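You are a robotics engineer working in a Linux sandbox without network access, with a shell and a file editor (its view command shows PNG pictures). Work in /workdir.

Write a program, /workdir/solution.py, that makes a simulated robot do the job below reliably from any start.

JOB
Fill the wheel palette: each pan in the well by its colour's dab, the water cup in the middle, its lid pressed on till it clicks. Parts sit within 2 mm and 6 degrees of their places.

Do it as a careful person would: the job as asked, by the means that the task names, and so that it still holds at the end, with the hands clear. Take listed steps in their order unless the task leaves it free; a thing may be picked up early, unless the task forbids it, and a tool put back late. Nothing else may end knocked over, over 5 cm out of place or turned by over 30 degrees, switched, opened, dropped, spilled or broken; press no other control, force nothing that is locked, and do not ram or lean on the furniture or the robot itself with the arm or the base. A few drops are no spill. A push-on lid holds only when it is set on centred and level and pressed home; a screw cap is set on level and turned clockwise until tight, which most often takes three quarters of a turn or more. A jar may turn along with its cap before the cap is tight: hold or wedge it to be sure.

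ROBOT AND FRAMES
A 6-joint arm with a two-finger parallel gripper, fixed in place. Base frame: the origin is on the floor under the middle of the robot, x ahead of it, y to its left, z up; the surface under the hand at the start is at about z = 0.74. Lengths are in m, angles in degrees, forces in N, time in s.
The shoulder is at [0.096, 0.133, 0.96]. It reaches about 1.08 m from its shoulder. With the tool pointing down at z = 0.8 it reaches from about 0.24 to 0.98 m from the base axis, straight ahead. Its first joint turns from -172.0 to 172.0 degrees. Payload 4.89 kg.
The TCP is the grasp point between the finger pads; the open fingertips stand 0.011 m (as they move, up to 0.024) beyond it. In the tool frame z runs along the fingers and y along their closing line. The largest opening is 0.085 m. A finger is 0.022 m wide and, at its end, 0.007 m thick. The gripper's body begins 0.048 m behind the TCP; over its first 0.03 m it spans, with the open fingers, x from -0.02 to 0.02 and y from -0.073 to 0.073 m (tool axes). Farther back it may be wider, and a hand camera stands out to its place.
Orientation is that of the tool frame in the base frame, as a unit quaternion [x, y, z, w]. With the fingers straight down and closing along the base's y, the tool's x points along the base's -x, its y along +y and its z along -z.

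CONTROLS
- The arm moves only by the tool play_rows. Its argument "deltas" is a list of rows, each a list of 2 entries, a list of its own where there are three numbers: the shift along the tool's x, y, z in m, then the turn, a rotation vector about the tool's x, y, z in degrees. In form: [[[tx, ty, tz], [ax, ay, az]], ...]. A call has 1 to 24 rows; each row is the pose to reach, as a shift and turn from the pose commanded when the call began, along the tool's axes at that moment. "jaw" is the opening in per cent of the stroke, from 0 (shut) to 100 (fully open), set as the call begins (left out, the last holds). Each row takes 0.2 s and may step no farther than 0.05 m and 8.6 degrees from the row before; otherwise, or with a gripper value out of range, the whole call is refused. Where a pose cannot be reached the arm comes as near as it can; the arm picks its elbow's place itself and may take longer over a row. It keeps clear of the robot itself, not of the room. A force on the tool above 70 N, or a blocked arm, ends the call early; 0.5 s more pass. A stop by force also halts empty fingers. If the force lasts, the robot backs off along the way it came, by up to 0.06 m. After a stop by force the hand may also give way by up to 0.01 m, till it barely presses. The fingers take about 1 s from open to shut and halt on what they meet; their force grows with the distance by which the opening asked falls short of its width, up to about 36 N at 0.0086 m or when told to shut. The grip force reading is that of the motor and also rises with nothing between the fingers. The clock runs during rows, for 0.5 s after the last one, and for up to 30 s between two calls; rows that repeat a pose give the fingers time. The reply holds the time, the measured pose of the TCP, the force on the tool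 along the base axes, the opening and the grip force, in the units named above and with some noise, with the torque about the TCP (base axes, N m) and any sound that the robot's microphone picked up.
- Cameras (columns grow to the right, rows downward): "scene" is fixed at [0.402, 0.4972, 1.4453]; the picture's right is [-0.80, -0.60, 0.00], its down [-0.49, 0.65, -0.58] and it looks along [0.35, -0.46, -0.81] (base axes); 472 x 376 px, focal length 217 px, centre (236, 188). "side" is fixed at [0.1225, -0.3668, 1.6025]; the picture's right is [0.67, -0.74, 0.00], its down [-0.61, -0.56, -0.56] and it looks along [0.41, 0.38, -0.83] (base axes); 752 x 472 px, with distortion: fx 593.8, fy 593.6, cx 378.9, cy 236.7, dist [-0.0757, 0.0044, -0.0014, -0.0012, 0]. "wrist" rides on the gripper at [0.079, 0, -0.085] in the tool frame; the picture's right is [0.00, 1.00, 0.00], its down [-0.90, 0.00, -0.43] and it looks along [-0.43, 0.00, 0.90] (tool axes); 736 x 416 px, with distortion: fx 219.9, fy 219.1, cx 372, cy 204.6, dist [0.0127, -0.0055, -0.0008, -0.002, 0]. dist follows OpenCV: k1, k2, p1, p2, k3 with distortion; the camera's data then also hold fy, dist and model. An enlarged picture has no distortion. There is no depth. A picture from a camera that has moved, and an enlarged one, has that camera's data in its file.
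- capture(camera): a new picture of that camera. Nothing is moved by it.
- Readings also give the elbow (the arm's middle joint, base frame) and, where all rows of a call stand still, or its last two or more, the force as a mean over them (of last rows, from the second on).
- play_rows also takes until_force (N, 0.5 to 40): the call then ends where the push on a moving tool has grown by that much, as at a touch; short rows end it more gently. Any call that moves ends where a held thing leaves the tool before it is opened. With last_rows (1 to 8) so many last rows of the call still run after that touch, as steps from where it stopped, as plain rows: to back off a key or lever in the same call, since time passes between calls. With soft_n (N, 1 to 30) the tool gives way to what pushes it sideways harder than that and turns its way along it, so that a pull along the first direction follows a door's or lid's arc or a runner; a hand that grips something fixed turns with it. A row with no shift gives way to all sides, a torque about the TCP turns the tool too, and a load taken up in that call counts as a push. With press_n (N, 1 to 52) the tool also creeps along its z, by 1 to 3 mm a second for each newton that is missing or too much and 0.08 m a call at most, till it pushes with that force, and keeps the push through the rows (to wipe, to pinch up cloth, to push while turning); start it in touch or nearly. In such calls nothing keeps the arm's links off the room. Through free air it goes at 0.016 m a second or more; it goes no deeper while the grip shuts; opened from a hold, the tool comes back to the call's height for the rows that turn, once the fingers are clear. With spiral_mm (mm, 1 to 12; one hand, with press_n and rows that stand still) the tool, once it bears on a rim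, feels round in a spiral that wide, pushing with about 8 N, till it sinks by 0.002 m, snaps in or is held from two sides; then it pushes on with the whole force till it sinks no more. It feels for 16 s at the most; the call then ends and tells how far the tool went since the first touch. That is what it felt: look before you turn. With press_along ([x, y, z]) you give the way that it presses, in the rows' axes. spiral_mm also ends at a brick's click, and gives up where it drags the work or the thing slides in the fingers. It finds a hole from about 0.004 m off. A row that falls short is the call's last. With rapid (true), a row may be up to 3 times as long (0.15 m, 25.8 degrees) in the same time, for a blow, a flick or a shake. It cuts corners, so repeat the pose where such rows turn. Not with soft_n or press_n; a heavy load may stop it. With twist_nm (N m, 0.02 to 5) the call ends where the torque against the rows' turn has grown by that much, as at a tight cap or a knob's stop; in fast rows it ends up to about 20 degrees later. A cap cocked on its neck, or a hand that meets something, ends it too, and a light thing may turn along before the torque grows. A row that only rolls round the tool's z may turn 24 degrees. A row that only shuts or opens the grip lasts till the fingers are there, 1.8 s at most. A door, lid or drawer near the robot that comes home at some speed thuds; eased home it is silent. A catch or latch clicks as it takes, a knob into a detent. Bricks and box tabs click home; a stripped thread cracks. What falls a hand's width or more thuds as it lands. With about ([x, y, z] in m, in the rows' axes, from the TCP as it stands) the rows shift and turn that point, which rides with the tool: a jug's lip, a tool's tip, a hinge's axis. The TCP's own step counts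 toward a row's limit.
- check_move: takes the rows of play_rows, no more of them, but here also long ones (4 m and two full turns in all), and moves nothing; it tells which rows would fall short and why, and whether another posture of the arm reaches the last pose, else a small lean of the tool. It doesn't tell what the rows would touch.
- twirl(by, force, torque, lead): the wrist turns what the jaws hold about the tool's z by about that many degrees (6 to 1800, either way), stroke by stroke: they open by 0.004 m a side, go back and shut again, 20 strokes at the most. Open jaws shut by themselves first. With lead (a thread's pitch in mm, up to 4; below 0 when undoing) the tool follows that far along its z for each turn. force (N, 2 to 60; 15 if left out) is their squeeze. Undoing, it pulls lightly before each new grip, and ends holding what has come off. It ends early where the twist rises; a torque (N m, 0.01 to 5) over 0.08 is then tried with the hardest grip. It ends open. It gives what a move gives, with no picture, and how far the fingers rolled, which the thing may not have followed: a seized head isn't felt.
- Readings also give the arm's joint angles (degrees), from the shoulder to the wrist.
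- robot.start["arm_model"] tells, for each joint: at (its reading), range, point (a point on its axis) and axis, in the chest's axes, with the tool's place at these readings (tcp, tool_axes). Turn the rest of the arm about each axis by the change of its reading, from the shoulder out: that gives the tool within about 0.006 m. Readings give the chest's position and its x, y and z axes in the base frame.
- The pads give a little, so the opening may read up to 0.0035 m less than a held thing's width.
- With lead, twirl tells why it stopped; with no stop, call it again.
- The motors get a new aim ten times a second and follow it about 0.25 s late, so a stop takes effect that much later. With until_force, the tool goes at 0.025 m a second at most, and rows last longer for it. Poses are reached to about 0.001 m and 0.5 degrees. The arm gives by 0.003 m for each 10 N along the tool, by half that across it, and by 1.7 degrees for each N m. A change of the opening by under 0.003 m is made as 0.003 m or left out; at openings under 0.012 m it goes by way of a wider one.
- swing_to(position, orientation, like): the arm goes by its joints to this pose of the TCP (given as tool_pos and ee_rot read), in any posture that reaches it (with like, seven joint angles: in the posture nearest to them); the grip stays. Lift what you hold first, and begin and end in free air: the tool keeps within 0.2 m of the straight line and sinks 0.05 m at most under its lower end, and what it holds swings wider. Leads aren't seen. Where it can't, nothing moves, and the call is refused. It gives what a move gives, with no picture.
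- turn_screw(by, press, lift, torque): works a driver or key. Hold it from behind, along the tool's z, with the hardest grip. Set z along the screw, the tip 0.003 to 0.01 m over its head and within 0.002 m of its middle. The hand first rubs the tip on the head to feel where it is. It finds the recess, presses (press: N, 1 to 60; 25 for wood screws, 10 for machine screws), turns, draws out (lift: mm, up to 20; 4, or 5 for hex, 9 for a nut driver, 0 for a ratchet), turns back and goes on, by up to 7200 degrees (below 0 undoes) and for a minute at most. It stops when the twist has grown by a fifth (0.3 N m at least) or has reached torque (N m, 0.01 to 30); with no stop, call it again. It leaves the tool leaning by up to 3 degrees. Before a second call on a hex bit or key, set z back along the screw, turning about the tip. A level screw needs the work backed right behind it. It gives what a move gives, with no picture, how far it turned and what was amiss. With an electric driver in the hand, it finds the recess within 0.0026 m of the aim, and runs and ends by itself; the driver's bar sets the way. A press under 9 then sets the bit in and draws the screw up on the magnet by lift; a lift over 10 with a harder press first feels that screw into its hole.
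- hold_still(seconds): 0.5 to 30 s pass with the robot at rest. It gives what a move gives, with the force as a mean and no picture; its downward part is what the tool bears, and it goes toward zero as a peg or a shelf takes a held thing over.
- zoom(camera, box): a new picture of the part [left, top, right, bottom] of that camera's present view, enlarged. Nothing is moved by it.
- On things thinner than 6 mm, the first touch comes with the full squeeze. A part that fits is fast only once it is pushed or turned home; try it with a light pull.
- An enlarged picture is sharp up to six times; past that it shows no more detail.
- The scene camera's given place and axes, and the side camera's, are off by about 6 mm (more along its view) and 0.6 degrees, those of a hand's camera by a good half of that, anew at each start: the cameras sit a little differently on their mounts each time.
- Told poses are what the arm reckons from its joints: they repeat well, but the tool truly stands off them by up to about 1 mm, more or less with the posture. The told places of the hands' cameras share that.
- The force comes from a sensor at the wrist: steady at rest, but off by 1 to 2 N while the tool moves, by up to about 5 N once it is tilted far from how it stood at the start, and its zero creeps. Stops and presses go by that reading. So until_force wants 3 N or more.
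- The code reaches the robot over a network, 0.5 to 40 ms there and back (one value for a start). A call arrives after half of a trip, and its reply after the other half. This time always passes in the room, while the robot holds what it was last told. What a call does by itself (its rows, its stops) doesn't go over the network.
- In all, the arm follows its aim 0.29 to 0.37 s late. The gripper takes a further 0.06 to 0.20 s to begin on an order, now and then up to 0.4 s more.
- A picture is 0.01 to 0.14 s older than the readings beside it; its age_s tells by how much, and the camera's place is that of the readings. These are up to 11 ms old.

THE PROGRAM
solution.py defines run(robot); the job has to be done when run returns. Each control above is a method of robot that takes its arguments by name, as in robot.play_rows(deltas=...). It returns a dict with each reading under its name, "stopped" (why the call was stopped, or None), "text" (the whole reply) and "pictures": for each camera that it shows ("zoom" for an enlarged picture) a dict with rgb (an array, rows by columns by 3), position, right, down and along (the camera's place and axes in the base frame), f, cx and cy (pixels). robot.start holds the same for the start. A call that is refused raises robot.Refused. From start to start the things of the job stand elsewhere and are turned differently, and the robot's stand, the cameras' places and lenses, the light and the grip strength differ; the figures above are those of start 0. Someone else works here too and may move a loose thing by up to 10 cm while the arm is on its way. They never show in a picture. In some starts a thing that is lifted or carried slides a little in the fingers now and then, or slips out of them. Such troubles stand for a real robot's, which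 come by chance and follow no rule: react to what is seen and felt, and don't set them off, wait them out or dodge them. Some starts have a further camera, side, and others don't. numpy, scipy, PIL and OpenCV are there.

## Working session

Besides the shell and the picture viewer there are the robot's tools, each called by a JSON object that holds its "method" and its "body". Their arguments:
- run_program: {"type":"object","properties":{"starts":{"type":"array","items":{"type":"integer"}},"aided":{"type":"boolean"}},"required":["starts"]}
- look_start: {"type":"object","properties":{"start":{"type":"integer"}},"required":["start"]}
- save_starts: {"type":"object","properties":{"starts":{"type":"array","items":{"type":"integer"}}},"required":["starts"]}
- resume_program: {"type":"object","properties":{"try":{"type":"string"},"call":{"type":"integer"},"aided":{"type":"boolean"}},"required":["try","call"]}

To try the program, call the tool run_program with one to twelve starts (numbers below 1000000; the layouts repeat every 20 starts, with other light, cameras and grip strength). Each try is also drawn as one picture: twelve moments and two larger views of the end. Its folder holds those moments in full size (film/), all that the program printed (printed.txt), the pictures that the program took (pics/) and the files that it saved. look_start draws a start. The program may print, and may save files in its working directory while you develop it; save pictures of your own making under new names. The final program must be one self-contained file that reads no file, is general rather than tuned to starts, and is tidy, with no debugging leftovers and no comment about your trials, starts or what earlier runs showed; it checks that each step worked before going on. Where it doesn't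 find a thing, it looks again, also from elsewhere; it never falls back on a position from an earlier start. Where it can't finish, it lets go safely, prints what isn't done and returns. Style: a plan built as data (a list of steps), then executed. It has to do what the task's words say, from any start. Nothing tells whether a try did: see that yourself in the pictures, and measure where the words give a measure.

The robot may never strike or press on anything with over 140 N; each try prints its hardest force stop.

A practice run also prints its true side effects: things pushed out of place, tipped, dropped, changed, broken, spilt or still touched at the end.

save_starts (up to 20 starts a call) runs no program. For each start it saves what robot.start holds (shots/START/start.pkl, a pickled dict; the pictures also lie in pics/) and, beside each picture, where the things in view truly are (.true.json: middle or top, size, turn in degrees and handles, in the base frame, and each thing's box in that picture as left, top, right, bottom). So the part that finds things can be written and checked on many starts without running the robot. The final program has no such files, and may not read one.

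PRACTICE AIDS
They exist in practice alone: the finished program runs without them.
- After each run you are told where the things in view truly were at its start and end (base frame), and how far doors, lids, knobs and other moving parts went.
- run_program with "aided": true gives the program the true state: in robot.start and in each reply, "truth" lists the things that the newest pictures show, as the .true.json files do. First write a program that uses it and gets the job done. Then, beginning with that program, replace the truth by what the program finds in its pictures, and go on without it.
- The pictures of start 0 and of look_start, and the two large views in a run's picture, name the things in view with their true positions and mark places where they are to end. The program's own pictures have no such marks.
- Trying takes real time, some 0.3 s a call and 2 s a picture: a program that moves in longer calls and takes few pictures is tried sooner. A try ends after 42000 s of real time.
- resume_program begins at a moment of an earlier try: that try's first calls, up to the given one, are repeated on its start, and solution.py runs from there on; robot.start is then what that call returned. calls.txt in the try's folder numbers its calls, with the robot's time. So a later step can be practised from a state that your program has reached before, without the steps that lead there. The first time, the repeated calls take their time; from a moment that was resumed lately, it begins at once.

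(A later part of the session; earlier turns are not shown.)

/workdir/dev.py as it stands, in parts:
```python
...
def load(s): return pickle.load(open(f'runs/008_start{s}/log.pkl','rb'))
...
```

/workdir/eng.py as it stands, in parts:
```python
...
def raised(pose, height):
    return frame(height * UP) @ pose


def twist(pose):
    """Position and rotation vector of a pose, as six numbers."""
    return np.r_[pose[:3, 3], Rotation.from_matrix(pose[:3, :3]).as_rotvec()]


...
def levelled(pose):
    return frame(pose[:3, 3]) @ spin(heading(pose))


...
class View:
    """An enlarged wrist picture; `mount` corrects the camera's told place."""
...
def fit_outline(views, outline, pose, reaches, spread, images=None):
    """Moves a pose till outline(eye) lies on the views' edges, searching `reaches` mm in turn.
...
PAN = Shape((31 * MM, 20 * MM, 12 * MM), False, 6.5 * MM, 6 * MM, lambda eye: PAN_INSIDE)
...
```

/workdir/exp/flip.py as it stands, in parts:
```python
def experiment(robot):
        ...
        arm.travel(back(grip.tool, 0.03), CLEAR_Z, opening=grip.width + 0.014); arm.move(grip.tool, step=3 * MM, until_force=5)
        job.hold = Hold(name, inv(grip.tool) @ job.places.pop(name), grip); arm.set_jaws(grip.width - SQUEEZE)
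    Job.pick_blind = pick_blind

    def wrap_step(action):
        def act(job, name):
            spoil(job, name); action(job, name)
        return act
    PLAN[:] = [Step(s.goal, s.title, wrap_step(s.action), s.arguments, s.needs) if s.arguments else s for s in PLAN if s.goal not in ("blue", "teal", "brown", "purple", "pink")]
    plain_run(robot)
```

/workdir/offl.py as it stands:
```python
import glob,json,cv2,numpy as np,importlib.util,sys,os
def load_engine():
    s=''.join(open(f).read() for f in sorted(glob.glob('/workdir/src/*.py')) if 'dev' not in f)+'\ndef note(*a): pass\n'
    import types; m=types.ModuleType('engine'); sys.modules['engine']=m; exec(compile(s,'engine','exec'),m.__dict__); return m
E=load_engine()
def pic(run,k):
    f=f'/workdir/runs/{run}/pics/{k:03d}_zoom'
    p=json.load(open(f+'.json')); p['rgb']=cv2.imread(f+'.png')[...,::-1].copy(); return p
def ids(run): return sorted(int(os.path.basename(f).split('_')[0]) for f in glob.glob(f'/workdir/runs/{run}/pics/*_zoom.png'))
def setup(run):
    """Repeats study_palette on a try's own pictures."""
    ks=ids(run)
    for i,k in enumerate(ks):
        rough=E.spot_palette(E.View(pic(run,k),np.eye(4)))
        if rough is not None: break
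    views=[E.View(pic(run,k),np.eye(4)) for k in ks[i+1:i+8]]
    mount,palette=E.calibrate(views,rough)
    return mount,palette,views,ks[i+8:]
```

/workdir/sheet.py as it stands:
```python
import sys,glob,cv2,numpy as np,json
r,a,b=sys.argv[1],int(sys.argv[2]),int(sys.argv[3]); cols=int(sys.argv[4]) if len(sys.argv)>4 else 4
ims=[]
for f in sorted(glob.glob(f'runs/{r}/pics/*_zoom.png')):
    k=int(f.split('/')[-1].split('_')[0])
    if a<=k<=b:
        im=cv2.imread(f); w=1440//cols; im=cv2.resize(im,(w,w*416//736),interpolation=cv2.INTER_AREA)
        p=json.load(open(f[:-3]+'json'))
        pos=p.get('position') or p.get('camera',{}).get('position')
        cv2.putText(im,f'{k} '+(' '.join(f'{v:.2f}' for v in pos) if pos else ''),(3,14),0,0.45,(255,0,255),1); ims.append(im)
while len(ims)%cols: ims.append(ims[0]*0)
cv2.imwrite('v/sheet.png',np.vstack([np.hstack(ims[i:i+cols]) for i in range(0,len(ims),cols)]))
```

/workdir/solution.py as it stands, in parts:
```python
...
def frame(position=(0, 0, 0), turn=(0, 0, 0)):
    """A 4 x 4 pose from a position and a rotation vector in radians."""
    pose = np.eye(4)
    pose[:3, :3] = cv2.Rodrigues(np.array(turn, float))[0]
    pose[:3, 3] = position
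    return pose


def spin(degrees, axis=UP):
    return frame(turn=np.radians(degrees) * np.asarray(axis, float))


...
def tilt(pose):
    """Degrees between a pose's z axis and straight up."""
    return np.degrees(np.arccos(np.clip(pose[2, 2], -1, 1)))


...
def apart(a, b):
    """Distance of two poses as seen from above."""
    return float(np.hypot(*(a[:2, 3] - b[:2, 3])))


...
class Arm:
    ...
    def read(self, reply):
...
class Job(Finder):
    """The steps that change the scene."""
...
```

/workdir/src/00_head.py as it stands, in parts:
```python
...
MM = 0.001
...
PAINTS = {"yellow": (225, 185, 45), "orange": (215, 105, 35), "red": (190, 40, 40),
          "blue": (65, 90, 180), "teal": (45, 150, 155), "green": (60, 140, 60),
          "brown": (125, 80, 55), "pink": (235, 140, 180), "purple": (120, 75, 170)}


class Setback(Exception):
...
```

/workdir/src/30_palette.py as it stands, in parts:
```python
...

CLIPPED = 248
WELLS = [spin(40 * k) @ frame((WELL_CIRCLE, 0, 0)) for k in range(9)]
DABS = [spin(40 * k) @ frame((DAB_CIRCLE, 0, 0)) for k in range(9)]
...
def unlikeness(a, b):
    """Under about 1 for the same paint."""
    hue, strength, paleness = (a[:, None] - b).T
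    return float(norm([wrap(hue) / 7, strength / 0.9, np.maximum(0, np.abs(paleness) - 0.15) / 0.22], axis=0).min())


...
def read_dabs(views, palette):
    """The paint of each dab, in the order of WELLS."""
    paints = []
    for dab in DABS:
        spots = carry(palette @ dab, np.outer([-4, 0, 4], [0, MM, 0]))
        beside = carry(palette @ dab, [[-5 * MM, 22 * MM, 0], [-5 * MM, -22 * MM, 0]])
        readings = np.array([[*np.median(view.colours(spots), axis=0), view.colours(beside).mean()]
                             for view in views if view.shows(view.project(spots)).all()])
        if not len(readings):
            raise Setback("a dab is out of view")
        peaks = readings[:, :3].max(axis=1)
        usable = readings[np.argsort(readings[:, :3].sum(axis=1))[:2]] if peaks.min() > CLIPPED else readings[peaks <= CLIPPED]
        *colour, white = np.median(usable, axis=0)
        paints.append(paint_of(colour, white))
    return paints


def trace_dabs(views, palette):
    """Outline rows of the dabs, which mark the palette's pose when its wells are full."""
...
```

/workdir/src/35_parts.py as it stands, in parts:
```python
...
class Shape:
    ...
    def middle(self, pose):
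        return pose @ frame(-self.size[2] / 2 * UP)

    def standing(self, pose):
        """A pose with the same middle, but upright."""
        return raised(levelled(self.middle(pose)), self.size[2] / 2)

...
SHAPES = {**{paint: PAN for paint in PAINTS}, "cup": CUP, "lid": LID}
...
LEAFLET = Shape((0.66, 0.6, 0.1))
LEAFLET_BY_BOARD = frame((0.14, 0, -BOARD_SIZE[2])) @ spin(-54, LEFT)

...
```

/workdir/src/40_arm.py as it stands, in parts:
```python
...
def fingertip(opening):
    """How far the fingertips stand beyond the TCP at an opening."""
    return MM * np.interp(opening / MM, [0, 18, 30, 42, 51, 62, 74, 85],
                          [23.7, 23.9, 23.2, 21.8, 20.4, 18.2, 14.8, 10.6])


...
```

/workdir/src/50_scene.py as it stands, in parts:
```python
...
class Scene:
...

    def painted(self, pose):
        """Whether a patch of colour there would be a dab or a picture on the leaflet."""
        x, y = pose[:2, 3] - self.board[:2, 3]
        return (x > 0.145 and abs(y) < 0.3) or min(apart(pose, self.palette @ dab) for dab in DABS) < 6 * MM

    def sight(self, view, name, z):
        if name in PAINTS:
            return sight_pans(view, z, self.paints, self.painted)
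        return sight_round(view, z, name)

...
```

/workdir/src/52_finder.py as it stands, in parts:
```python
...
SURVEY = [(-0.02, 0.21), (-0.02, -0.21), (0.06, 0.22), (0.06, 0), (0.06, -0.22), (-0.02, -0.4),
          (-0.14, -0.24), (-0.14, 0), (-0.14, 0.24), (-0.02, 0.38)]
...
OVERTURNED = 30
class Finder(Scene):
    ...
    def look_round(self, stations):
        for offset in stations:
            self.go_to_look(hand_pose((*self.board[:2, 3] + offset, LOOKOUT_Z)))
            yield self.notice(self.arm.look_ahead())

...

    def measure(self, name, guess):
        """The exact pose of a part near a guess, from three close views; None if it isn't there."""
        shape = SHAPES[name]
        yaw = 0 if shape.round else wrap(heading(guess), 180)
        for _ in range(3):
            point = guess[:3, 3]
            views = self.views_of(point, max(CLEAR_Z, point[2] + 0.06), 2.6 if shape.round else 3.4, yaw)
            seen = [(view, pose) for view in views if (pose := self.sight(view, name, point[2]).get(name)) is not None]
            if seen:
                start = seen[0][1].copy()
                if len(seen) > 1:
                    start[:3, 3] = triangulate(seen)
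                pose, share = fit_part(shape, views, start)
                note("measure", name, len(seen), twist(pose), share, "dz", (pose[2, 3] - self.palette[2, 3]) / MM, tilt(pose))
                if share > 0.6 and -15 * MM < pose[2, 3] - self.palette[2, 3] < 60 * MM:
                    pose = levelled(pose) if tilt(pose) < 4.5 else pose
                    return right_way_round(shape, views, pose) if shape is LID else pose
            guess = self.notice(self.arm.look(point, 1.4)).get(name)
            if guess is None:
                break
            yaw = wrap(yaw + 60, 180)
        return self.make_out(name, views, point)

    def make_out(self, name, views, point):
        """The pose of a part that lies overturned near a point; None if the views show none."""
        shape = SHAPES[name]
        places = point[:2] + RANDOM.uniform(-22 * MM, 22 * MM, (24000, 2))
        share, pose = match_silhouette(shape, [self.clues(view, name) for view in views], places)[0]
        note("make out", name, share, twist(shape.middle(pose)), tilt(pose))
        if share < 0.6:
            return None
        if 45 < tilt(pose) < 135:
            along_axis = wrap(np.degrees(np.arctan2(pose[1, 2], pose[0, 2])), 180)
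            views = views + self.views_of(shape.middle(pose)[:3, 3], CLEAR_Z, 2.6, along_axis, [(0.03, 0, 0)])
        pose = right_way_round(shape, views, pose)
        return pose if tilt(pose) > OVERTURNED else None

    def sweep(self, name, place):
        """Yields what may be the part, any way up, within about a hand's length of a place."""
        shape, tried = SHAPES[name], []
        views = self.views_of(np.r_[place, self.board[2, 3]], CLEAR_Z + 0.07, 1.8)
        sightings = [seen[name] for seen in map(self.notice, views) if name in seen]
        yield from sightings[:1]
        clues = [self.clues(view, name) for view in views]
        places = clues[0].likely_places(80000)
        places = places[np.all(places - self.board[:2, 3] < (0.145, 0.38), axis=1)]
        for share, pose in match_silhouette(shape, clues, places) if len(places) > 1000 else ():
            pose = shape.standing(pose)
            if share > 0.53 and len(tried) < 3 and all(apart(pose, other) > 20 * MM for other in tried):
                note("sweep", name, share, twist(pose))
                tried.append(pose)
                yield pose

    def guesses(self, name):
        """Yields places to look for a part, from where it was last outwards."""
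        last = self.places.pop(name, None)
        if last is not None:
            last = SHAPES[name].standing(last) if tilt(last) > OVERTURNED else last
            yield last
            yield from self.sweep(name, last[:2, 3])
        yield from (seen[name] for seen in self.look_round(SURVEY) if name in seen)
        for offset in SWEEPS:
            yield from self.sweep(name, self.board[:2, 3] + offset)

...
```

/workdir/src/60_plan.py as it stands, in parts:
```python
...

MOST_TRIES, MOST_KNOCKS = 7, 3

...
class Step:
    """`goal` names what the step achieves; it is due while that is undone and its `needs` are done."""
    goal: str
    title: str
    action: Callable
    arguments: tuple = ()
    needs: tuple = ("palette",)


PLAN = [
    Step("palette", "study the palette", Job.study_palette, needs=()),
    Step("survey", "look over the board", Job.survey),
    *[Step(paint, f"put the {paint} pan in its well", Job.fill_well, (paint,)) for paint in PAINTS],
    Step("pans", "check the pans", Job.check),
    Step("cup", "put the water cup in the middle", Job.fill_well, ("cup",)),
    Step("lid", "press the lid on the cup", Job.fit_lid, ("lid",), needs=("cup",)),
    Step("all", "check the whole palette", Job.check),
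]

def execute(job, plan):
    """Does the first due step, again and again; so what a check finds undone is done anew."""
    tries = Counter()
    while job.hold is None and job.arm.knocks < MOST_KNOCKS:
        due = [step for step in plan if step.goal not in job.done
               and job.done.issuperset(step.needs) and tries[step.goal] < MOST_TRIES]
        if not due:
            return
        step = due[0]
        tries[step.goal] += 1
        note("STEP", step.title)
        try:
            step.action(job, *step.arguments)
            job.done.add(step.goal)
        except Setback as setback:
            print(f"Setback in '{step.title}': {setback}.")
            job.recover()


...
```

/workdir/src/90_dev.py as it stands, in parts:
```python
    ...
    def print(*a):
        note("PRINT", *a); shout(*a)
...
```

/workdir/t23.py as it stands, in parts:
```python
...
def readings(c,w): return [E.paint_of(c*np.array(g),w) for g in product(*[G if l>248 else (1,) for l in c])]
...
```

```bash
cd /workdir && python - <<'E'
def sub(f,a,b):
    s=open(f).read(); assert s.count(a)==1,(f,a,s.count(a)); open(f,'w').write(s.replace(a,b))
f='src/30_palette.py'
sub(f,'np.abs(paleness) - 0.15) / 0.22]','np.abs(paleness) - 0.12) / 0.18]')
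sub(f,'''        peaks = readings[:, :3].max(axis=1)
        usable = readings[np.argsort(readings[:, :3].sum(axis=1))[:2]] if peaks.min() > CLIPPED else readings[peaks <= CLIPPED]
        *colour, white = np.median(usable, axis=0)
''','''        unclipped = np.sum(readings[:, :3].max(axis=1) <= CLIPPED)
        darkest = np.argsort(readings[:, :3].sum(axis=1))[:max(2, unclipped)]
        *colour, white = np.median(readings[darkest], axis=0)
''')
sub(f,'''CLIPPED = 248
WELLS = [spin(40''','''WELLS = [spin(40''')
sub('src/00_head.py','''"purple": (120, 75, 170)}
''','''"purple": (120, 75, 170)}
CLIPPED = 248
''')
f='src/50_scene.py'
sub(f,'''    def painted(self, pose):
        """Whether a patch of colour there would be a dab or a picture on the leaflet."""
        x, y = pose[:2, 3] - self.board[:2, 3]
        return (x > 0.145 and abs(y) < 0.3) or min(apart(pose, self.palette @ dab) for dab in DABS) < 6 * MM
''','''    def on_leaflet(self, pose):
        x, y = pose[:2, 3] - self.board[:2, 3]
        return x > LEAFLET_FOOT and abs(y) < 0.3

    def painted(self, pose):
        """Whether a patch of colour there would be a dab or a picture on the leaflet."""
        return self.on_leaflet(pose) or min(apart(pose, self.palette @ dab) for dab in DABS) < 6 * MM
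''')
sub('src/35_parts.py','''LEAFLET_BY_BOARD = frame((0.14, 0,''','''LEAFLET_FOOT = 0.14
LEAFLET_BY_BOARD = frame((LEAFLET_FOOT, 0,''')
f='src/52_finder.py'
sub(f,'''            seen = [(view, pose) for view in views if (pose := self.sight(view, name, point[2]).get(name)) is not None]
''','''            seen = self.agreed_sightings(name, views, point[2])
''')
sub(f,'''    def measure(self, name, guess):''','''    def agreed_sightings(self, name, views, z):
        """The views that show a part, with its rough pose in each; none if as many take it for another."""
        sightings = [self.sight(view, name, z) for view in views]
        seen = [(view, poses[name]) for view, poses in zip(views, sightings) if name in poses]
        rivals = sum(other != name and apart(pose, seen[0][1]) < 10 * MM
                     for poses in sightings for other, pose in poses.items() if seen)
        return seen if len(seen) > rivals else []

    def measure(self, name, guess):''')
sub(f,'''        if share < 0.6:
            return None''','''        if share < 0.6 or self.on_leaflet(shape.middle(pose)):
            return None''')
sub(f,'< (0.145, 0.38), axis=1)]','< (LEAFLET_FOOT, 0.38), axis=1)]')
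sub(f,'''            if share > 0.53 and len(tried) < 3 and all(apart(pose, other) > 20 * MM for other in tried):
''','''            fresh = all(apart(pose, other) > 20 * MM for other in tried) and not self.on_leaflet(pose)
            if share > 0.53 and fresh and len(tried) < 3:
''')
sub(f,'''        if last is not None:
            last = SHAPES[name].standing(last) if tilt(last) > OVERTURNED else last
            yield last
''','''        if last is not None:
            if tilt(last) > OVERTURNED:  # it was told by its shape alone, so an upright one comes first
                yield from (seen[name] for seen in self.look_round(SURVEY[:2]) if name in seen)
                last = SHAPES[name].standing(last)
            yield last
''')
f='src/60_plan.py'
sub(f,'''MOST_TRIES, MOST_KNOCKS = 7, 3''','''MOST_TRIES, TRIES_IN_A_ROW, MOST_KNOCKS = 9, 3, 3''')
sub(f,'''    """`goal` names what the step achieves; it is due while that is undone and its `needs` are done."""
    goal: str
''','''    """`goal` names what the step achieves; it is due while that is undone and its `needs` are done."""
    stage: int
    goal: str
''')
sub(f,'''    Step("palette", "study the palette", Job.study_palette, needs=()),
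    Step("survey", "look over the board", Job.survey),
    *[Step(paint, f"put the {paint} pan in its well", Job.fill_well, (paint,)) for paint in PAINTS],
    Step("pans", "check the pans", Job.check),
    Step("cup", "put the water cup in the middle", Job.fill_well, ("cup",)),
    Step("lid", "press the lid on the cup", Job.fit_lid, ("lid",), needs=("cup",)),
    Step("all", "check the whole palette", Job.check),
''','''    Step(1, "palette", "study the palette", Job.study_palette, needs=()),
    Step(2, "survey", "look over the board", Job.survey),
    *[Step(3, paint, f"put the {paint} pan in its well", Job.fill_well, (paint,)) for paint in PAINTS],
    Step(4, "pans", "check the pans", Job.check),
    Step(5, "cup", "put the water cup in the middle", Job.fill_well, ("cup",)),
    Step(6, "lid", "press the lid on the cup", Job.fit_lid, ("lid",), needs=("cup",)),
    Step(7, "all", "check the whole palette", Job.check),
''')
sub(f,'''    """Does the first due step, again and again; so what a check finds undone is done anew."""''','''    """Does the first due step, again and again; so what a check finds undone is done anew.

    A step that keeps failing waits for the others of its stage, which may clear its way.
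    """''')
sub(f,'step = due[0]','step = min(due, key=lambda step: (step.stage, tries[step.goal] // TRIES_IN_A_ROW))')
sub('exp/flip.py','Step(s.goal,','Step(s.stage, s.goal,')
E
python build.py && cat src/*.py > solution.py && python -c "import solution"
```

```text
1458 lines; longest 118
```

{"method": "run_program", "body": {"starts": [41,42,44], "aided": true}}

```text
start 41: the program ran to its end; ended at 553 s after 399 calls; force stops 0; side effects: none; picture: runs/027_start41/film.png
truly, at the start (base frame, m): red watercolour pan middle [0.444, 0.015, 0.746], turned 28.0 degrees; orange watercolour pan middle [0.606, -0.283, 0.754], turned 24.0 degrees; yellow watercolour pan middle [0.625, 0.308, 0.754], turned -87.0 degrees; green watercolour pan middle [0.535, -0.132, 0.754], turned -112.0 degrees; teal watercolour pan middle [0.644, 0.231, 0.754], turned 8.0 degrees; blue watercolour pan middle [0.517, 0.315, 0.751], turned -174.0 degrees; purple watercolour pan middle [0.574, -0.179, 0.754], turned -5.0 degrees; pink watercolour pan middle [0.508, 0.223, 0.746], turned -66.0 degrees; brown watercolour pan middle [0.644, 0.171, 0.754], turned -1.0 degrees; water cup middle [0.714, -0.146, 0.768], turned 178.0 degrees; cup lid middle [0.691, -0.259, 0.754], turned 31.0 degrees; wheel palette middle [0.639, 0.026, 0.754], turned -90.0 degrees; palette project board middle [0.644, 0.026, 0.744], turned -90.0 degrees; palette leaflet middle [0.902, 0.079, 0.873], turned -85.0 degrees
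truly, at the end (base frame, m): red watercolour pan middle [0.702, 0.027, 0.762], turned 0.0 degrees; orange watercolour pan middle [0.687, -0.014, 0.762], turned -40.0 degrees; yellow watercolour pan middle [0.65, -0.035, 0.762], turned -80.0 degrees; green watercolour pan middle [0.609, -0.027, 0.762], turned -120.0 degrees; teal watercolour pan middle [0.581, 0.005, 0.762], turned 20.0 degrees; blue watercolour pan middle [0.581, 0.048, 0.762], turned 161.0 degrees; purple watercolour pan middle [0.609, 0.08, 0.762], turned -60.0 degrees; pink watercolour pan middle [0.65, 0.088, 0.762], turned 80.0 degrees; brown watercolour pan middle [0.687, 0.066, 0.762], turned 40.0 degrees; water cup middle [0.64, 0.027, 0.776], turned 180.0 degrees; cup lid middle [0.64, 0.027, 0.792], turned 27.0 degrees; wheel palette middle [0.639, 0.026, 0.754], turned -90.0 degrees; palette project board middle [0.644, 0.026, 0.744], turned -90.0 degrees
The palette is filled and the lid is on.

start 42: the program ran to its end; ended at 635 s after 461 calls; force stops 0; side effects: none; picture: runs/027_start42/film.png
truly, at the start (base frame, m): red watercolour pan middle [0.564, 0.135, 0.754], turned 115.0 degrees; orange watercolour pan middle [0.534, -0.254, 0.754], turned 177.0 degrees; yellow watercolour pan middle [0.661, 0.252, 0.754], turned 22.0 degrees; green watercolour pan middle [0.513, -0.066, 0.751], turned 176.0 degrees; teal watercolour pan middle [0.653, 0.2, 0.754], turned -6.0 degrees; blue watercolour pan middle [0.587, 0.297, 0.751], turned 40.0 degrees; purple watercolour pan middle [0.601, -0.218, 0.754], turned 33.0 degrees; pink watercolour pan middle [0.574, 0.219, 0.754], turned 18.0 degrees; brown watercolour pan middle [0.727, 0.11,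 0.754], turned -22.0 degrees; water cup middle [0.674, -0.184, 0.768], turned -90.0 degrees; cup lid middle [0.685, -0.264, 0.754], turned -132.0 degrees; painting cloth middle [0.661, 0.457, 0.76], its own corners [[0.643, 0.454, 0.741], [0.602, 0.376, 0.747], [0.706, 0.427, 0.741], [0.756, 0.563, 0.758]], 29% lying open; address label middle [0.637, 0.682, 0.815], turned -90.0 degrees
truly, at the end (base frame, m): red watercolour pan middle [0.701, -0.024, 0.762], turned 180.0 degrees; orange watercolour pan middle [0.687, -0.064, 0.762], turned 140.0 degrees; yellow watercolour pan middle [0.65, -0.085, 0.762], turned -80.0 degrees; green watercolour pan middle [0.608, -0.078, 0.762], turned -120.0 degrees; teal watercolour pan middle [0.581, -0.045, 0.762], turned 20.0 degrees; blue watercolour pan middle [0.581, -0.003, 0.762], turned -20.0 degrees; purple watercolour pan middle [0.608, 0.029, 0.762], turned -60.0 degrees; pink watercolour pan middle [0.65, 0.037, 0.762], turned 80.0 degrees; brown watercolour pan middle [0.687, 0.016, 0.762], turned 40.0 degrees; water cup middle [0.64, -0.024, 0.776], turned -90.0 degrees; cup lid middle [0.64, -0.024, 0.792], turned -132.0 degrees; wheel palette middle [0.639, -0.024, 0.754], turned -90.0 degrees; palette project board middle [0.644, -0.024, 0.744], turned -90.0 degrees
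Setback in 'put the green pan in its well': it isn't between the fingers.
The palette is filled and the lid is on.

start 44: the program ran to its end; ended at 523 s after 381 calls; force stops 0; side effects: none; picture: runs/027_start44/film.png
truly, at the start (base frame, m): red watercolour pan middle [0.676, 0.161, 0.754], turned -88.0 degrees; orange watercolour pan middle [0.764, -0.308, 0.754], turned 106.0 degrees; yellow watercolour pan middle [0.864, 0.278, 0.754], turned 5.0 degrees; green watercolour pan middle [0.696, -0.173, 0.754], turned -139.0 degrees; teal watercolour pan middle [0.846, 0.199, 0.754], turned -69.0 degrees; blue watercolour pan middle [0.724, 0.241, 0.754], turned 9.0 degrees; purple watercolour pan middle [0.724, -0.229, 0.754], turned -5.0 degrees; pink watercolour pan middle [0.693, 0.201, 0.754], turned 2.0 degrees; brown watercolour pan middle [0.856, 0.149, 0.754], turned 138.0 degrees; water cup middle [0.857, -0.18, 0.768], turned 134.0 degrees; cup lid middle [0.891, -0.26, 0.754], turned 40.0 degrees; wheel palette middle [0.789, -0.024, 0.754], turned -90.0 degrees; palette project board middle [0.794, -0.024, 0.744], turned -90.0 degrees
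truly, at the end (base frame, m): red watercolour pan middle [0.852, -0.023, 0.762], turned 0.0 degrees; orange watercolour pan middle [0.837, -0.064, 0.762], turned 140.0 degrees; yellow watercolour pan middle [0.8, -0.085, 0.762], turned -80.0 degrees; green watercolour pan middle [0.759, -0.078, 0.762], turned -120.0 degrees; teal watercolour pan middle [0.732, -0.045, 0.762], turned 20.0 degrees; blue watercolour pan middle [0.732, -0.003, 0.762], turned -20.0 degrees; purple watercolour pan middle [0.759, 0.03, 0.762], turned -60.0 degrees; pink watercolour pan middle [0.8, 0.038, 0.762], turned 80.0 degrees; brown watercolour pan middle [0.837, 0.016, 0.762], turned -140.0 degrees; water cup middle [0.79, -0.024, 0.776], turned 134.0 degrees; cup lid middle [0.79, -0.024, 0.792], turned 41.0 degrees; wheel palette middle [0.79, -0.024, 0.754], turned -90.0 degrees; palette project board middle [0.794, -0.024, 0.744], turned -90.0 degrees
The palette is filled and the lid is on.
```

```bash
cd /workdir && cat > t25.py <<'E'
from offl import *
import sys
run=sys.argv[1]
print(' '.join(f"{k}:{json.load(open(f'runs/{run}/pics/{k:03d}_zoom.json'))['f']/220:.1f}" for k in ids(run) if int(sys.argv[2])<=k<=int(sys.argv[3])))
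E
python t25.py 025_start44 230 370; echo; python t25.py 025_start42 55 200
```

```text
231:3.4 234:3.4 236:3.4 238:3.4 240:3.4 241:1.4 244:3.0 251:1.5 252:5.0 267:3.4 270:3.4 272:3.4 274:3.4 276:3.4 278:3.4 279:1.4 282:3.0 289:1.5 290:5.0 298:1.5 299:5.0 306:1.5 307:5.0 313:1.5 314:5.0 327:1.8 329:1.8 331:1.8 333:1.8 336:3.4 338:3.4 340:3.4 341:1.4 344:3.0 351:1.5 352:5.0 359:3.4 361:3.4 363:3.4 365:3.4 367:3.4 369:3.4 370:1.4

55:3.4 57:3.4 59:3.4 62:3.4 64:3.4 65:1.4 68:3.0 76:1.5 77:5.0 92:1.5 93:5.0 104:1.5 105:5.0 119:1.8 121:1.8 123:1.8 125:1.8 128:3.4 130:3.4 132:3.4 133:1.4 136:3.0 143:1.5 144:5.0 156:1.5 157:5.0 171:1.5 172:5.0 181:1.5 182:5.0 195:1.8 197:1.8 200:1.8
```

```bash
cd /workdir && python sheet.py 025_start44 274 340 4 && cp v/sheet.png v/s44.png && python sheet.py 025_start42 62 200 5 && cp v/sheet.png v/s42.png
```

```text
(no output)
```

View /workdir/v/s44.png

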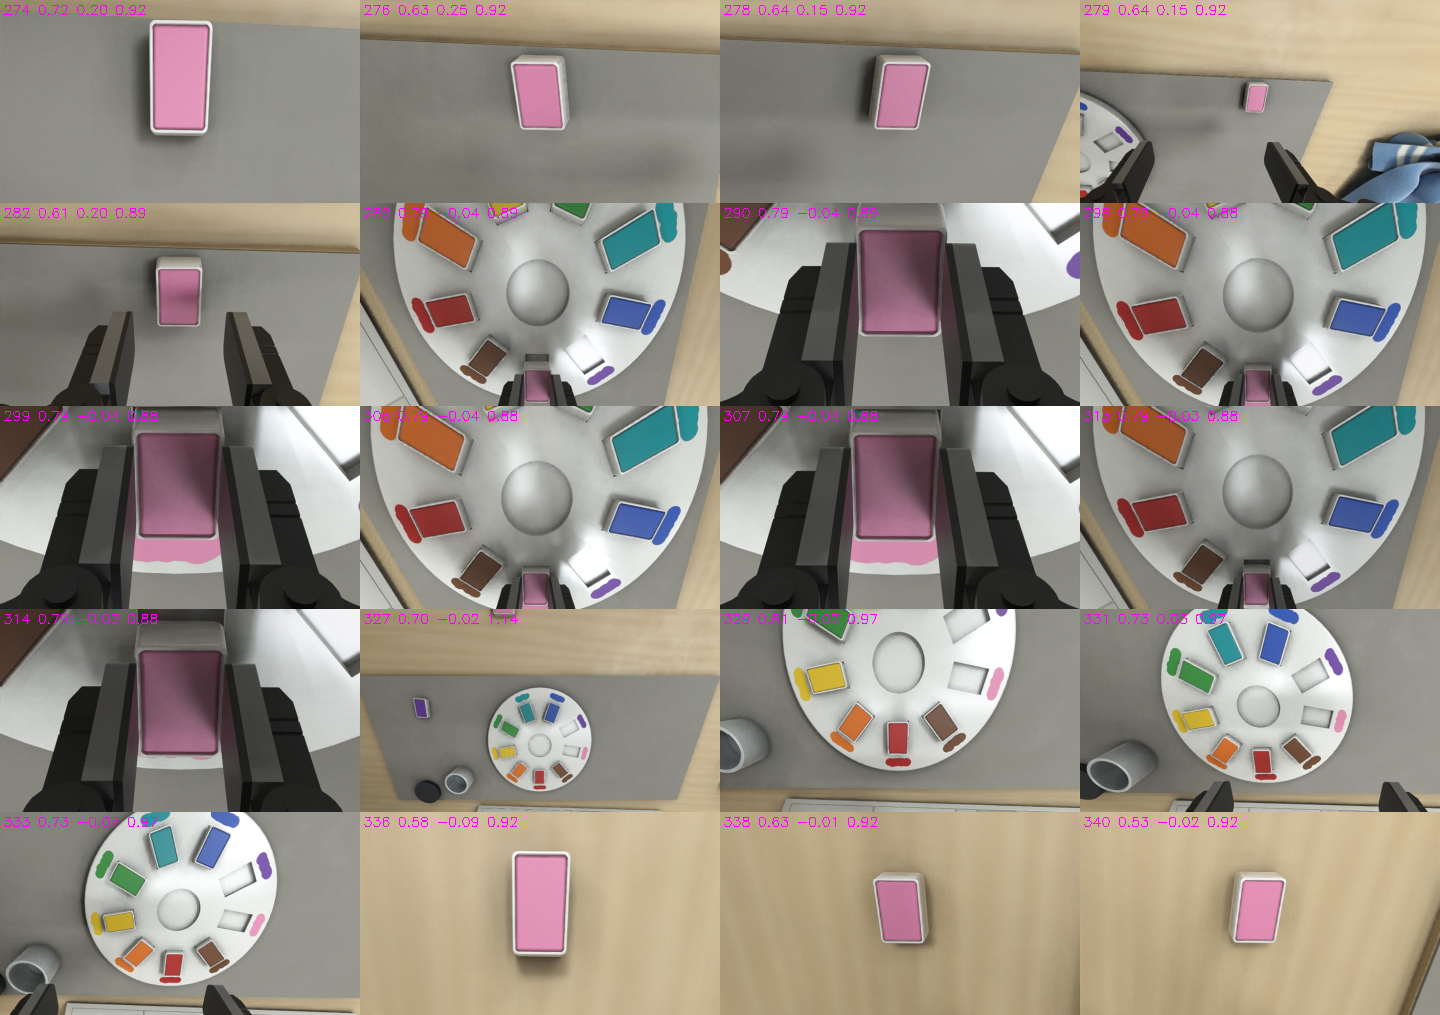

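View /workdir/v/s42.png

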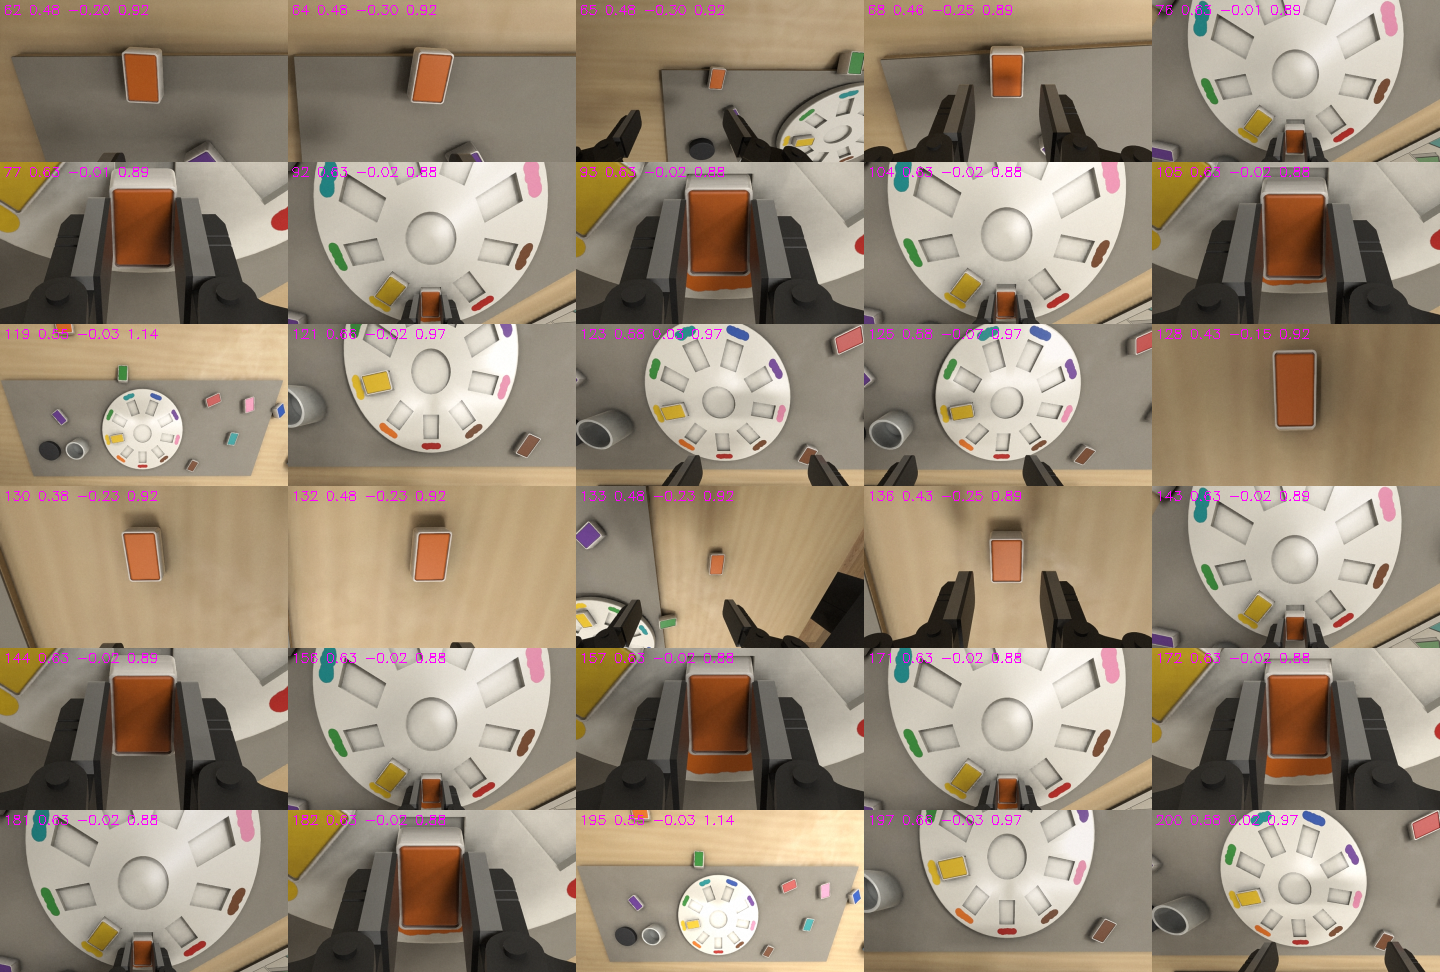

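```bash
cd /workdir && cat > t26.py <<'E'
from offl import *
import sys
np.set_printoptions(precision=2,suppress=True,linewidth=170)
MM=.001
def go(run,pairs,well):
    mount,pal,views,ks=setup(run); dabs=E.trace_dabs(views,pal); first=None
    for a,b in pairs:
        v=E.View(pic(run,a),mount)
        marks=np.vstack([dabs,E.MIDDLE_EDGE])
        p,share=E.fit_outline([v],lambda e:marks,pal,(4,2.5,1.5,1,.6),(4,4,1,.2,.2,3))
        w=E.View(pic(run,b),mount); tool=w.told@np.linalg.inv(E.CAMERA_ON_TOOL)
        seat=min((p@E.raised(W,.008) for W in E.WELLS),key=lambda s:E.apart(s,tool))
        guess=seat.copy(); guess[:3,3]=tool[:3,3]-(0,0,E.fingertip(.02)-.0065)
        img=[60*np.log(w.white+6)]
        g,_=E.fit_outline([w],E.PAN.outline,guess,(8,5,3,2,1,.6),(5,5,2,4,4,1),img)
        f,s=E.fit_outline([w],E.PAN.outline,g,(1,.6,.4),(5,5,5,15,15,3),img)
        sc=np.array([1e3]*3+[57.3]*3)
        T=E.levelled(seat); T[:3,3]=tool[:3,3]
        print(b,'pal',(E.twist(np.linalg.inv(pal)@p)*sc)[[0,1,5]],f'{share:.2f}','tool-seat',(E.twist(np.linalg.inv(seat)@T)*sc)[:3],'pan-seat',E.twist(np.linalg.inv(seat)@f)*sc,f'{s:.2f}','pan-tool',(E.twist(np.linalg.inv(T)@f)*sc)[:3])
go('025_start44',[(251,252),(289,290),(298,299),(306,307),(313,314),(351,352)],7)
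go('025_start42',[(76,77),(92,93),(104,105),(143,144),(156,157),(171,172),(181,182)],7)
E
python t26.py; sed -n 289,316p runs/025_start44/calls.txt | cut -c1-100 | tr '\n' ';'
```

```text
252 pal [-0.32 -0.1  -0.  ] 0.87 tool-seat [ 1.04  0.65 35.16] pan-seat [ 2.02  0.86 12.86  0.25 -2.28  0.11] 0.97 pan-tool [  0.98   0.18 -22.3 ]
290 pal [0.04 0.05 0.02] 0.84 tool-seat [ 2.64  0.26 36.86] pan-seat [ 3.1   0.24 11.3  -0.39 -1.74  0.14] 0.97 pan-tool [  0.47  -0.05 -25.56]
299 pal [-0.33  0.09 -0.01] 0.87 tool-seat [ 2.3   0.15 22.61] pan-seat [ 2.64  0.31 -2.85  0.08 -1.57  0.06] 1.00 pan-tool [  0.32   0.12 -25.46]
307 pal [ 0.3   2.34 -0.04] 0.88 tool-seat [ 1.94 -0.38 22.54] pan-seat [ 2.47 -0.36 -2.9  -0.37 -1.97 -0.04] 0.97 pan-tool [  0.53  -0.03 -25.44]
314 pal [ 0.44  3.54 -0.01] 0.80 tool-seat [ 5.1  -0.34 26.41] pan-seat [ 5.87 -0.2   0.95  0.06 -2.49 -0.01] 0.97 pan-tool [  0.76   0.11 -25.45]
352 pal [ 0.58  3.65 -0.  ] 0.83 tool-seat [ 2.74 -0.09 35.04] pan-seat [ 2.94  0.12 12.11 -0.24 -2.5  -0.07] 0.97 pan-tool [  0.21   0.17 -22.94]
77 pal [-0.01 -0.05 -0.01] 0.90 tool-seat [ 1.7  -0.52 34.16] pan-seat [ 2.81 -0.75  8.69  0.68 -2.36  0.05] 0.91 pan-tool [  1.09  -0.24 -25.47]
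93 pal [ 0.18 -0.33 -0.02] 0.89 tool-seat [ 1.32 -0.25 22.5 ] pan-seat [ 1.42 -0.35 -1.72 -0.63 -4.25 -0.03] 0.91 pan-tool [  0.07  -0.12 -24.22]
105 pal [ 0.11 -0.7  -0.08] 0.91 tool-seat [ 4.06 -0.18 23.58] pan-seat [  4.87  -0.24   0.74  -7.09 -17.27  -0.07] 0.88 pan-tool [  0.79  -0.06 -22.84]
144 pal [-0.05 -0.82 -0.08] 0.88 tool-seat [ 2.39  0.04 34.89] pan-seat [ 3.29 -0.12 10.41 -0.5   1.32 -0.29] 0.97 pan-tool [  0.87  -0.18 -24.48]
157 pal [ 0.2  -0.89 -0.12] 0.88 tool-seat [ 1.53 -0.23 21.31] pan-seat [ 2.71 -0.42 -3.09  1.49 -1.51  0.08] 0.94 pan-tool [  1.14  -0.2  -24.4 ]
172 pal [ 0.18 -0.75 -0.1 ] 0.88 tool-seat [ 1.29  0.31 20.59] pan-seat [ 1.82  0.24 -3.14 -0.31 -1.33  0.16] 0.94 pan-tool [  0.5   -0.09 -23.73]
182 pal [ 0.22 -0.83 -0.09] 0.90 tool-seat [ 3.93 -0.55 23.74] pan-seat [  5.38  -0.58   1.04  -4.82 -13.77  -0.5 ] 0.97 pan-tool [  1.42  -0.04 -22.7 ]
289 405.7 s zoom;290 407.4 s play_rows;291 407.4 s zoom;292 409.2 s play_rows;293 409.2 s zoom;294 413.2 s play_rows;295 413.2 s zoom;296 415.0 s play_rows;297 415.0 s zoom;298 416.7 s play_rows;299 416.8 s zoom;300 416.9 s zoom;301 417.2 s check_move;302 418.9 s play_rows;303 418.9 s zoom;304 420.2 s play_rows;305 422.1 s play_rows;306 424.2 s play_rows;307 425.7 s play_rows;308 431.2 s play_rows;309 432.8 s play_rows;310 432.8 s zoom;311 432.9 s zoom;312 435.0 s play_rows;313 438.0 s play_rows;314 439.9 s play_rows;315 441.6 s play_rows;316 443.5 s play_rows;
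```

```bash
cd /workdir && sed -n 62,125p runs/025_start42/calls.txt | awk '{printf "%s %s %s; ",$1,$2,substr($4,1,1)}'; echo; sed -n 310,340p runs/025_start44/calls.txt | awk '{printf "%s %s %s; ",$1,$2,substr($4,1,1)}'
cat > exp/peek.py <<'E'

def experiment(robot):
    r = robot.capture(camera="wrist")
    print("tool", r.get("tool_pos", robot.start.get("tool_pos")), r.get("ee_rot"), r.get("grip_width"), r.get("wrist_force"))
    for t in r["truth"]:
        if t["name"].split()[0] in ("orange", "pink", "wheel"):
            print(t["name"], t["centre"], t["yaw"], t["tilt"], t.get("foot_top_z"))
    Job(robot)
E
cat src/*.py exp/peek.py > solution.py
```

```text
62 85.7 p; 63 85.7 z; 64 85.7 z; 65 87.8 p; 66 89.5 p; 67 91.2 p; 68 92.8 p; 69 94.5 p; 70 96.2 p; 71 97.9 p; 72 99.5 p; 73 101.2 p; 74 106.7 p; 75 106.7 z; 76 106.8 z; 77 108.1 p; 78 109.8 p; 79 111.5 p; 80 113.3 p; 81 115.2 p; 82 117.0 p; 83 118.5 p; 84 124.0 p; 85 124.0 z; 86 124.1 z; 87 125.8 p; 88 129.4 p; 89 130.7 p; 90 133.8 p; 91 136.1 p; 92 138.0 p; 93 139.6 p; 94 141.1 p; 95 142.4 p; 96 147.2 p; 97 147.3 z; 98 149.7 p; 99 149.7 z; 100 151.4 p; 101 151.4 z; 102 153.1 p; 103 153.2 z; 104 156.7 p; 105 156.8 z; 106 158.5 p; 107 158.5 z; 108 160.2 p; 109 160.2 z; 110 160.4 z; 111 160.6 c; 112 162.3 p; 113 162.3 z; 114 163.6 p; 115 165.5 p; 116 167.6 p; 117 169.2 p; 118 174.1 p; 119 174.1 z; 120 174.2 z; 121 176.3 p; 122 178.0 p; 123 179.7 p; 124 181.5 p; 125 183.2 p; 
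310 432.8 z; 311 432.9 z; 312 435.0 p; 313 438.0 p; 314 439.9 p; 315 441.6 p; 316 443.5 p; 317 443.5 z; 318 445.2 p; 319 445.3 z; 320 447.0 p; 321 447.0 z; 322 450.4 p; 323 450.5 z; 324 452.2 p; 325 452.2 z; 326 454.0 p; 327 454.0 z; 328 454.2 z; 329 454.5 c; 330 456.2 p; 331 456.2 z; 332 457.6 p; 333 459.5 p; 334 461.8 p; 335 463.5 p; 336 467.2 p; 337 467.2 z; 338 467.3 z; 339 469.4 p; 340 471.3 p; 
```

{"method": "resume_program", "body": {"try": "025_start42", "call": 64, "aided": true}}

```text
start 42: the program ran to its end; ended at 86 s after 2 calls; force stops 0; side effects: paint orange is still touched; picture: runs/028_start42/film.png
truly, at the start (base frame, m): red watercolour pan middle [0.564, 0.135, 0.754], turned 115.0 degrees; orange watercolour pan middle [0.534, -0.254, 0.754], turned 177.0 degrees; yellow watercolour pan middle [0.661, 0.252, 0.754], turned 22.0 degrees; green watercolour pan middle [0.513, -0.066, 0.751], turned 176.0 degrees; teal watercolour pan middle [0.653, 0.2, 0.754], turned -6.0 degrees; blue watercolour pan middle [0.587, 0.297, 0.751], turned 40.0 degrees; purple watercolour pan middle [0.601, -0.218, 0.754], turned 33.0 degrees; pink watercolour pan middle [0.574, 0.219, 0.754], turned 18.0 degrees; brown watercolour pan middle [0.727, 0.11, 0.754], turned -22.0 degrees; water cup middle [0.674, -0.184, 0.768], turned -90.0 degrees; cup lid middle [0.685, -0.264, 0.754], turned -132.0 degrees; painting cloth middle [0.661, 0.457, 0.76], its own corners [[0.643, 0.454, 0.741], [0.602, 0.376, 0.747], [0.706, 0.427, 0.741], [0.756, 0.563, 0.758]], 29% lying open; address label middle [0.637, 0.682, 0.815], turned -90.0 degrees
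truly, at the end (base frame, m): red watercolour pan middle [0.564, 0.135, 0.754], turned 115.0 degrees; orange watercolour pan middle [0.686, -0.065, 0.774], turned 140.0 degrees; yellow watercolour pan middle [0.65, -0.085, 0.762], turned -80.0 degrees; green watercolour pan middle [0.513, -0.066, 0.751], turned 176.0 degrees; teal watercolour pan middle [0.653, 0.2, 0.754], turned -6.0 degrees; blue watercolour pan middle [0.587, 0.297, 0.751], turned 40.0 degrees; purple watercolour pan middle [0.601, -0.218, 0.754], turned 33.0 degrees; pink watercolour pan middle [0.574, 0.219, 0.754], turned 18.0 degrees; brown watercolour pan middle [0.727, 0.11, 0.754], turned -22.0 degrees; water cup middle [0.674, -0.184, 0.768], turned -90.0 degrees; cup lid middle [0.685, -0.264, 0.754], turned -132.0 degrees; wheel palette middle [0.639, -0.024, 0.754], turned -90.0 degrees; palette project board middle [0.644, -0.024, 0.744], turned -90.0 degrees; palette leaflet middle [0.906, -0.073, 0.873], turned -91.0 degrees
tool [0.6863, -0.0643, 0.8016] None None None
orange watercolour pan [0.686, -0.065, 0.774] 140.0 1 [0.768, 0.78]
pink watercolour pan [0.574, 0.219, 0.754] 18.0 0 [0.748, 0.76]
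wheel palette [0.639, -0.024, 0.754] -90.0 0 [0.748, 0.76]
```

{"method": "resume_program", "body": {"try": "025_start42", "call": 72, "aided": true}}

```text
start 42: the program ran to its end; ended at 100 s after 2 calls; force stops 0; side effects: paint orange is still touched; picture: runs/029_start42/film.png
truly, at the start (base frame, m): red watercolour pan middle [0.564, 0.135, 0.754], turned 115.0 degrees; orange watercolour pan middle [0.534, -0.254, 0.754], turned 177.0 degrees; yellow watercolour pan middle [0.661, 0.252, 0.754], turned 22.0 degrees; green watercolour pan middle [0.513, -0.066, 0.751], turned 176.0 degrees; teal watercolour pan middle [0.653, 0.2, 0.754], turned -6.0 degrees; blue watercolour pan middle [0.587, 0.297, 0.751], turned 40.0 degrees; purple watercolour pan middle [0.601, -0.218, 0.754], turned 33.0 degrees; pink watercolour pan middle [0.574, 0.219, 0.754], turned 18.0 degrees; brown watercolour pan middle [0.727, 0.11, 0.754], turned -22.0 degrees; water cup middle [0.674, -0.184, 0.768], turned -90.0 degrees; cup lid middle [0.685, -0.264, 0.754], turned -132.0 degrees; painting cloth middle [0.661, 0.457, 0.76], its own corners [[0.643, 0.454, 0.741], [0.602, 0.376, 0.747], [0.706, 0.427, 0.741], [0.756, 0.563, 0.758]], 29% lying open; address label middle [0.637, 0.682, 0.815], turned -90.0 degrees
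truly, at the end (base frame, m): red watercolour pan middle [0.564, 0.135, 0.754], turned 115.0 degrees; orange watercolour pan middle [0.688, -0.065, 0.765], turned 140.0 degrees; yellow watercolour pan middle [0.65, -0.085, 0.762], turned -80.0 degrees; green watercolour pan middle [0.513, -0.066, 0.751], turned 176.0 degrees; teal watercolour pan middle [0.653, 0.2, 0.754], turned -6.0 degrees; blue watercolour pan middle [0.587, 0.297, 0.751], turned 40.0 degrees; purple watercolour pan middle [0.601, -0.218, 0.754], turned 33.0 degrees; pink watercolour pan middle [0.574, 0.219, 0.754], turned 18.0 degrees; brown watercolour pan middle [0.727, 0.11, 0.754], turned -22.0 degrees; water cup middle [0.674, -0.184, 0.768], turned -90.0 degrees; cup lid middle [0.685, -0.264, 0.754], turned -132.0 degrees; wheel palette middle [0.639, -0.024, 0.754], turned -90.0 degrees; palette project board middle [0.644, -0.024, 0.744], turned -90.0 degrees; palette leaflet middle [0.906, -0.073, 0.873], turned -91.0 degrees
tool [0.6874, -0.0649, 0.792] None None None
orange watercolour pan [0.688, -0.065, 0.765] 140.0 2 [0.759, 0.772]
pink watercolour pan [0.574, 0.219, 0.754] 18.0 0 [0.748, 0.76]
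wheel palette [0.639, -0.024, 0.754] -90.0 0 [0.748, 0.76]
```

{"method": "resume_program", "body": {"try": "025_start42", "call": 76, "aided": true}}

```text
start 42: the program ran to its end; ended at 107 s after 2 calls; force stops 0; side effects: paint orange is still touched; picture: runs/030_start42/film.png
truly, at the start (base frame, m): red watercolour pan middle [0.564, 0.135, 0.754], turned 115.0 degrees; orange watercolour pan middle [0.534, -0.254, 0.754], turned 177.0 degrees; yellow watercolour pan middle [0.661, 0.252, 0.754], turned 22.0 degrees; green watercolour pan middle [0.513, -0.066, 0.751], turned 176.0 degrees; teal watercolour pan middle [0.653, 0.2, 0.754], turned -6.0 degrees; blue watercolour pan middle [0.587, 0.297, 0.751], turned 40.0 degrees; purple watercolour pan middle [0.601, -0.218, 0.754], turned 33.0 degrees; pink watercolour pan middle [0.574, 0.219, 0.754], turned 18.0 degrees; brown watercolour pan middle [0.727, 0.11, 0.754], turned -22.0 degrees; water cup middle [0.674, -0.184, 0.768], turned -90.0 degrees; cup lid middle [0.685, -0.264, 0.754], turned -132.0 degrees; painting cloth middle [0.661, 0.457, 0.76], its own corners [[0.643, 0.454, 0.741], [0.602, 0.376, 0.747], [0.706, 0.427, 0.741], [0.756, 0.563, 0.758]], 29% lying open; address label middle [0.637, 0.682, 0.815], turned -90.0 degrees
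truly, at the end (base frame, m): red watercolour pan middle [0.564, 0.135, 0.754], turned 115.0 degrees; orange watercolour pan middle [0.687, -0.064, 0.764], turned 140.0 degrees; yellow watercolour pan middle [0.65, -0.085, 0.762], turned -80.0 degrees; green watercolour pan middle [0.513, -0.066, 0.751], turned 176.0 degrees; teal watercolour pan middle [0.653, 0.2, 0.754], turned -6.0 degrees; blue watercolour pan middle [0.587, 0.297, 0.751], turned 40.0 degrees; purple watercolour pan middle [0.601, -0.218, 0.754], turned 33.0 degrees; pink watercolour pan middle [0.574, 0.219, 0.754], turned 18.0 degrees; brown watercolour pan middle [0.727, 0.11, 0.754], turned -22.0 degrees; water cup middle [0.674, -0.184, 0.768], turned -90.0 degrees; cup lid middle [0.685, -0.264, 0.754], turned -132.0 degrees; wheel palette middle [0.639, -0.024, 0.754], turned -90.0 degrees; palette project board middle [0.644, -0.024, 0.744], turned -90.0 degrees; palette leaflet middle [0.906, -0.073, 0.873], turned -91.0 degrees
tool [0.6863, -0.0642, 0.79] None None None
orange watercolour pan [0.687, -0.064, 0.764] 140.0 4 [0.757, 0.771]
pink watercolour pan [0.574, 0.219, 0.754] 18.0 0 [0.748, 0.76]
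wheel palette [0.639, -0.024, 0.754] -90.0 0 [0.748, 0.76]
```

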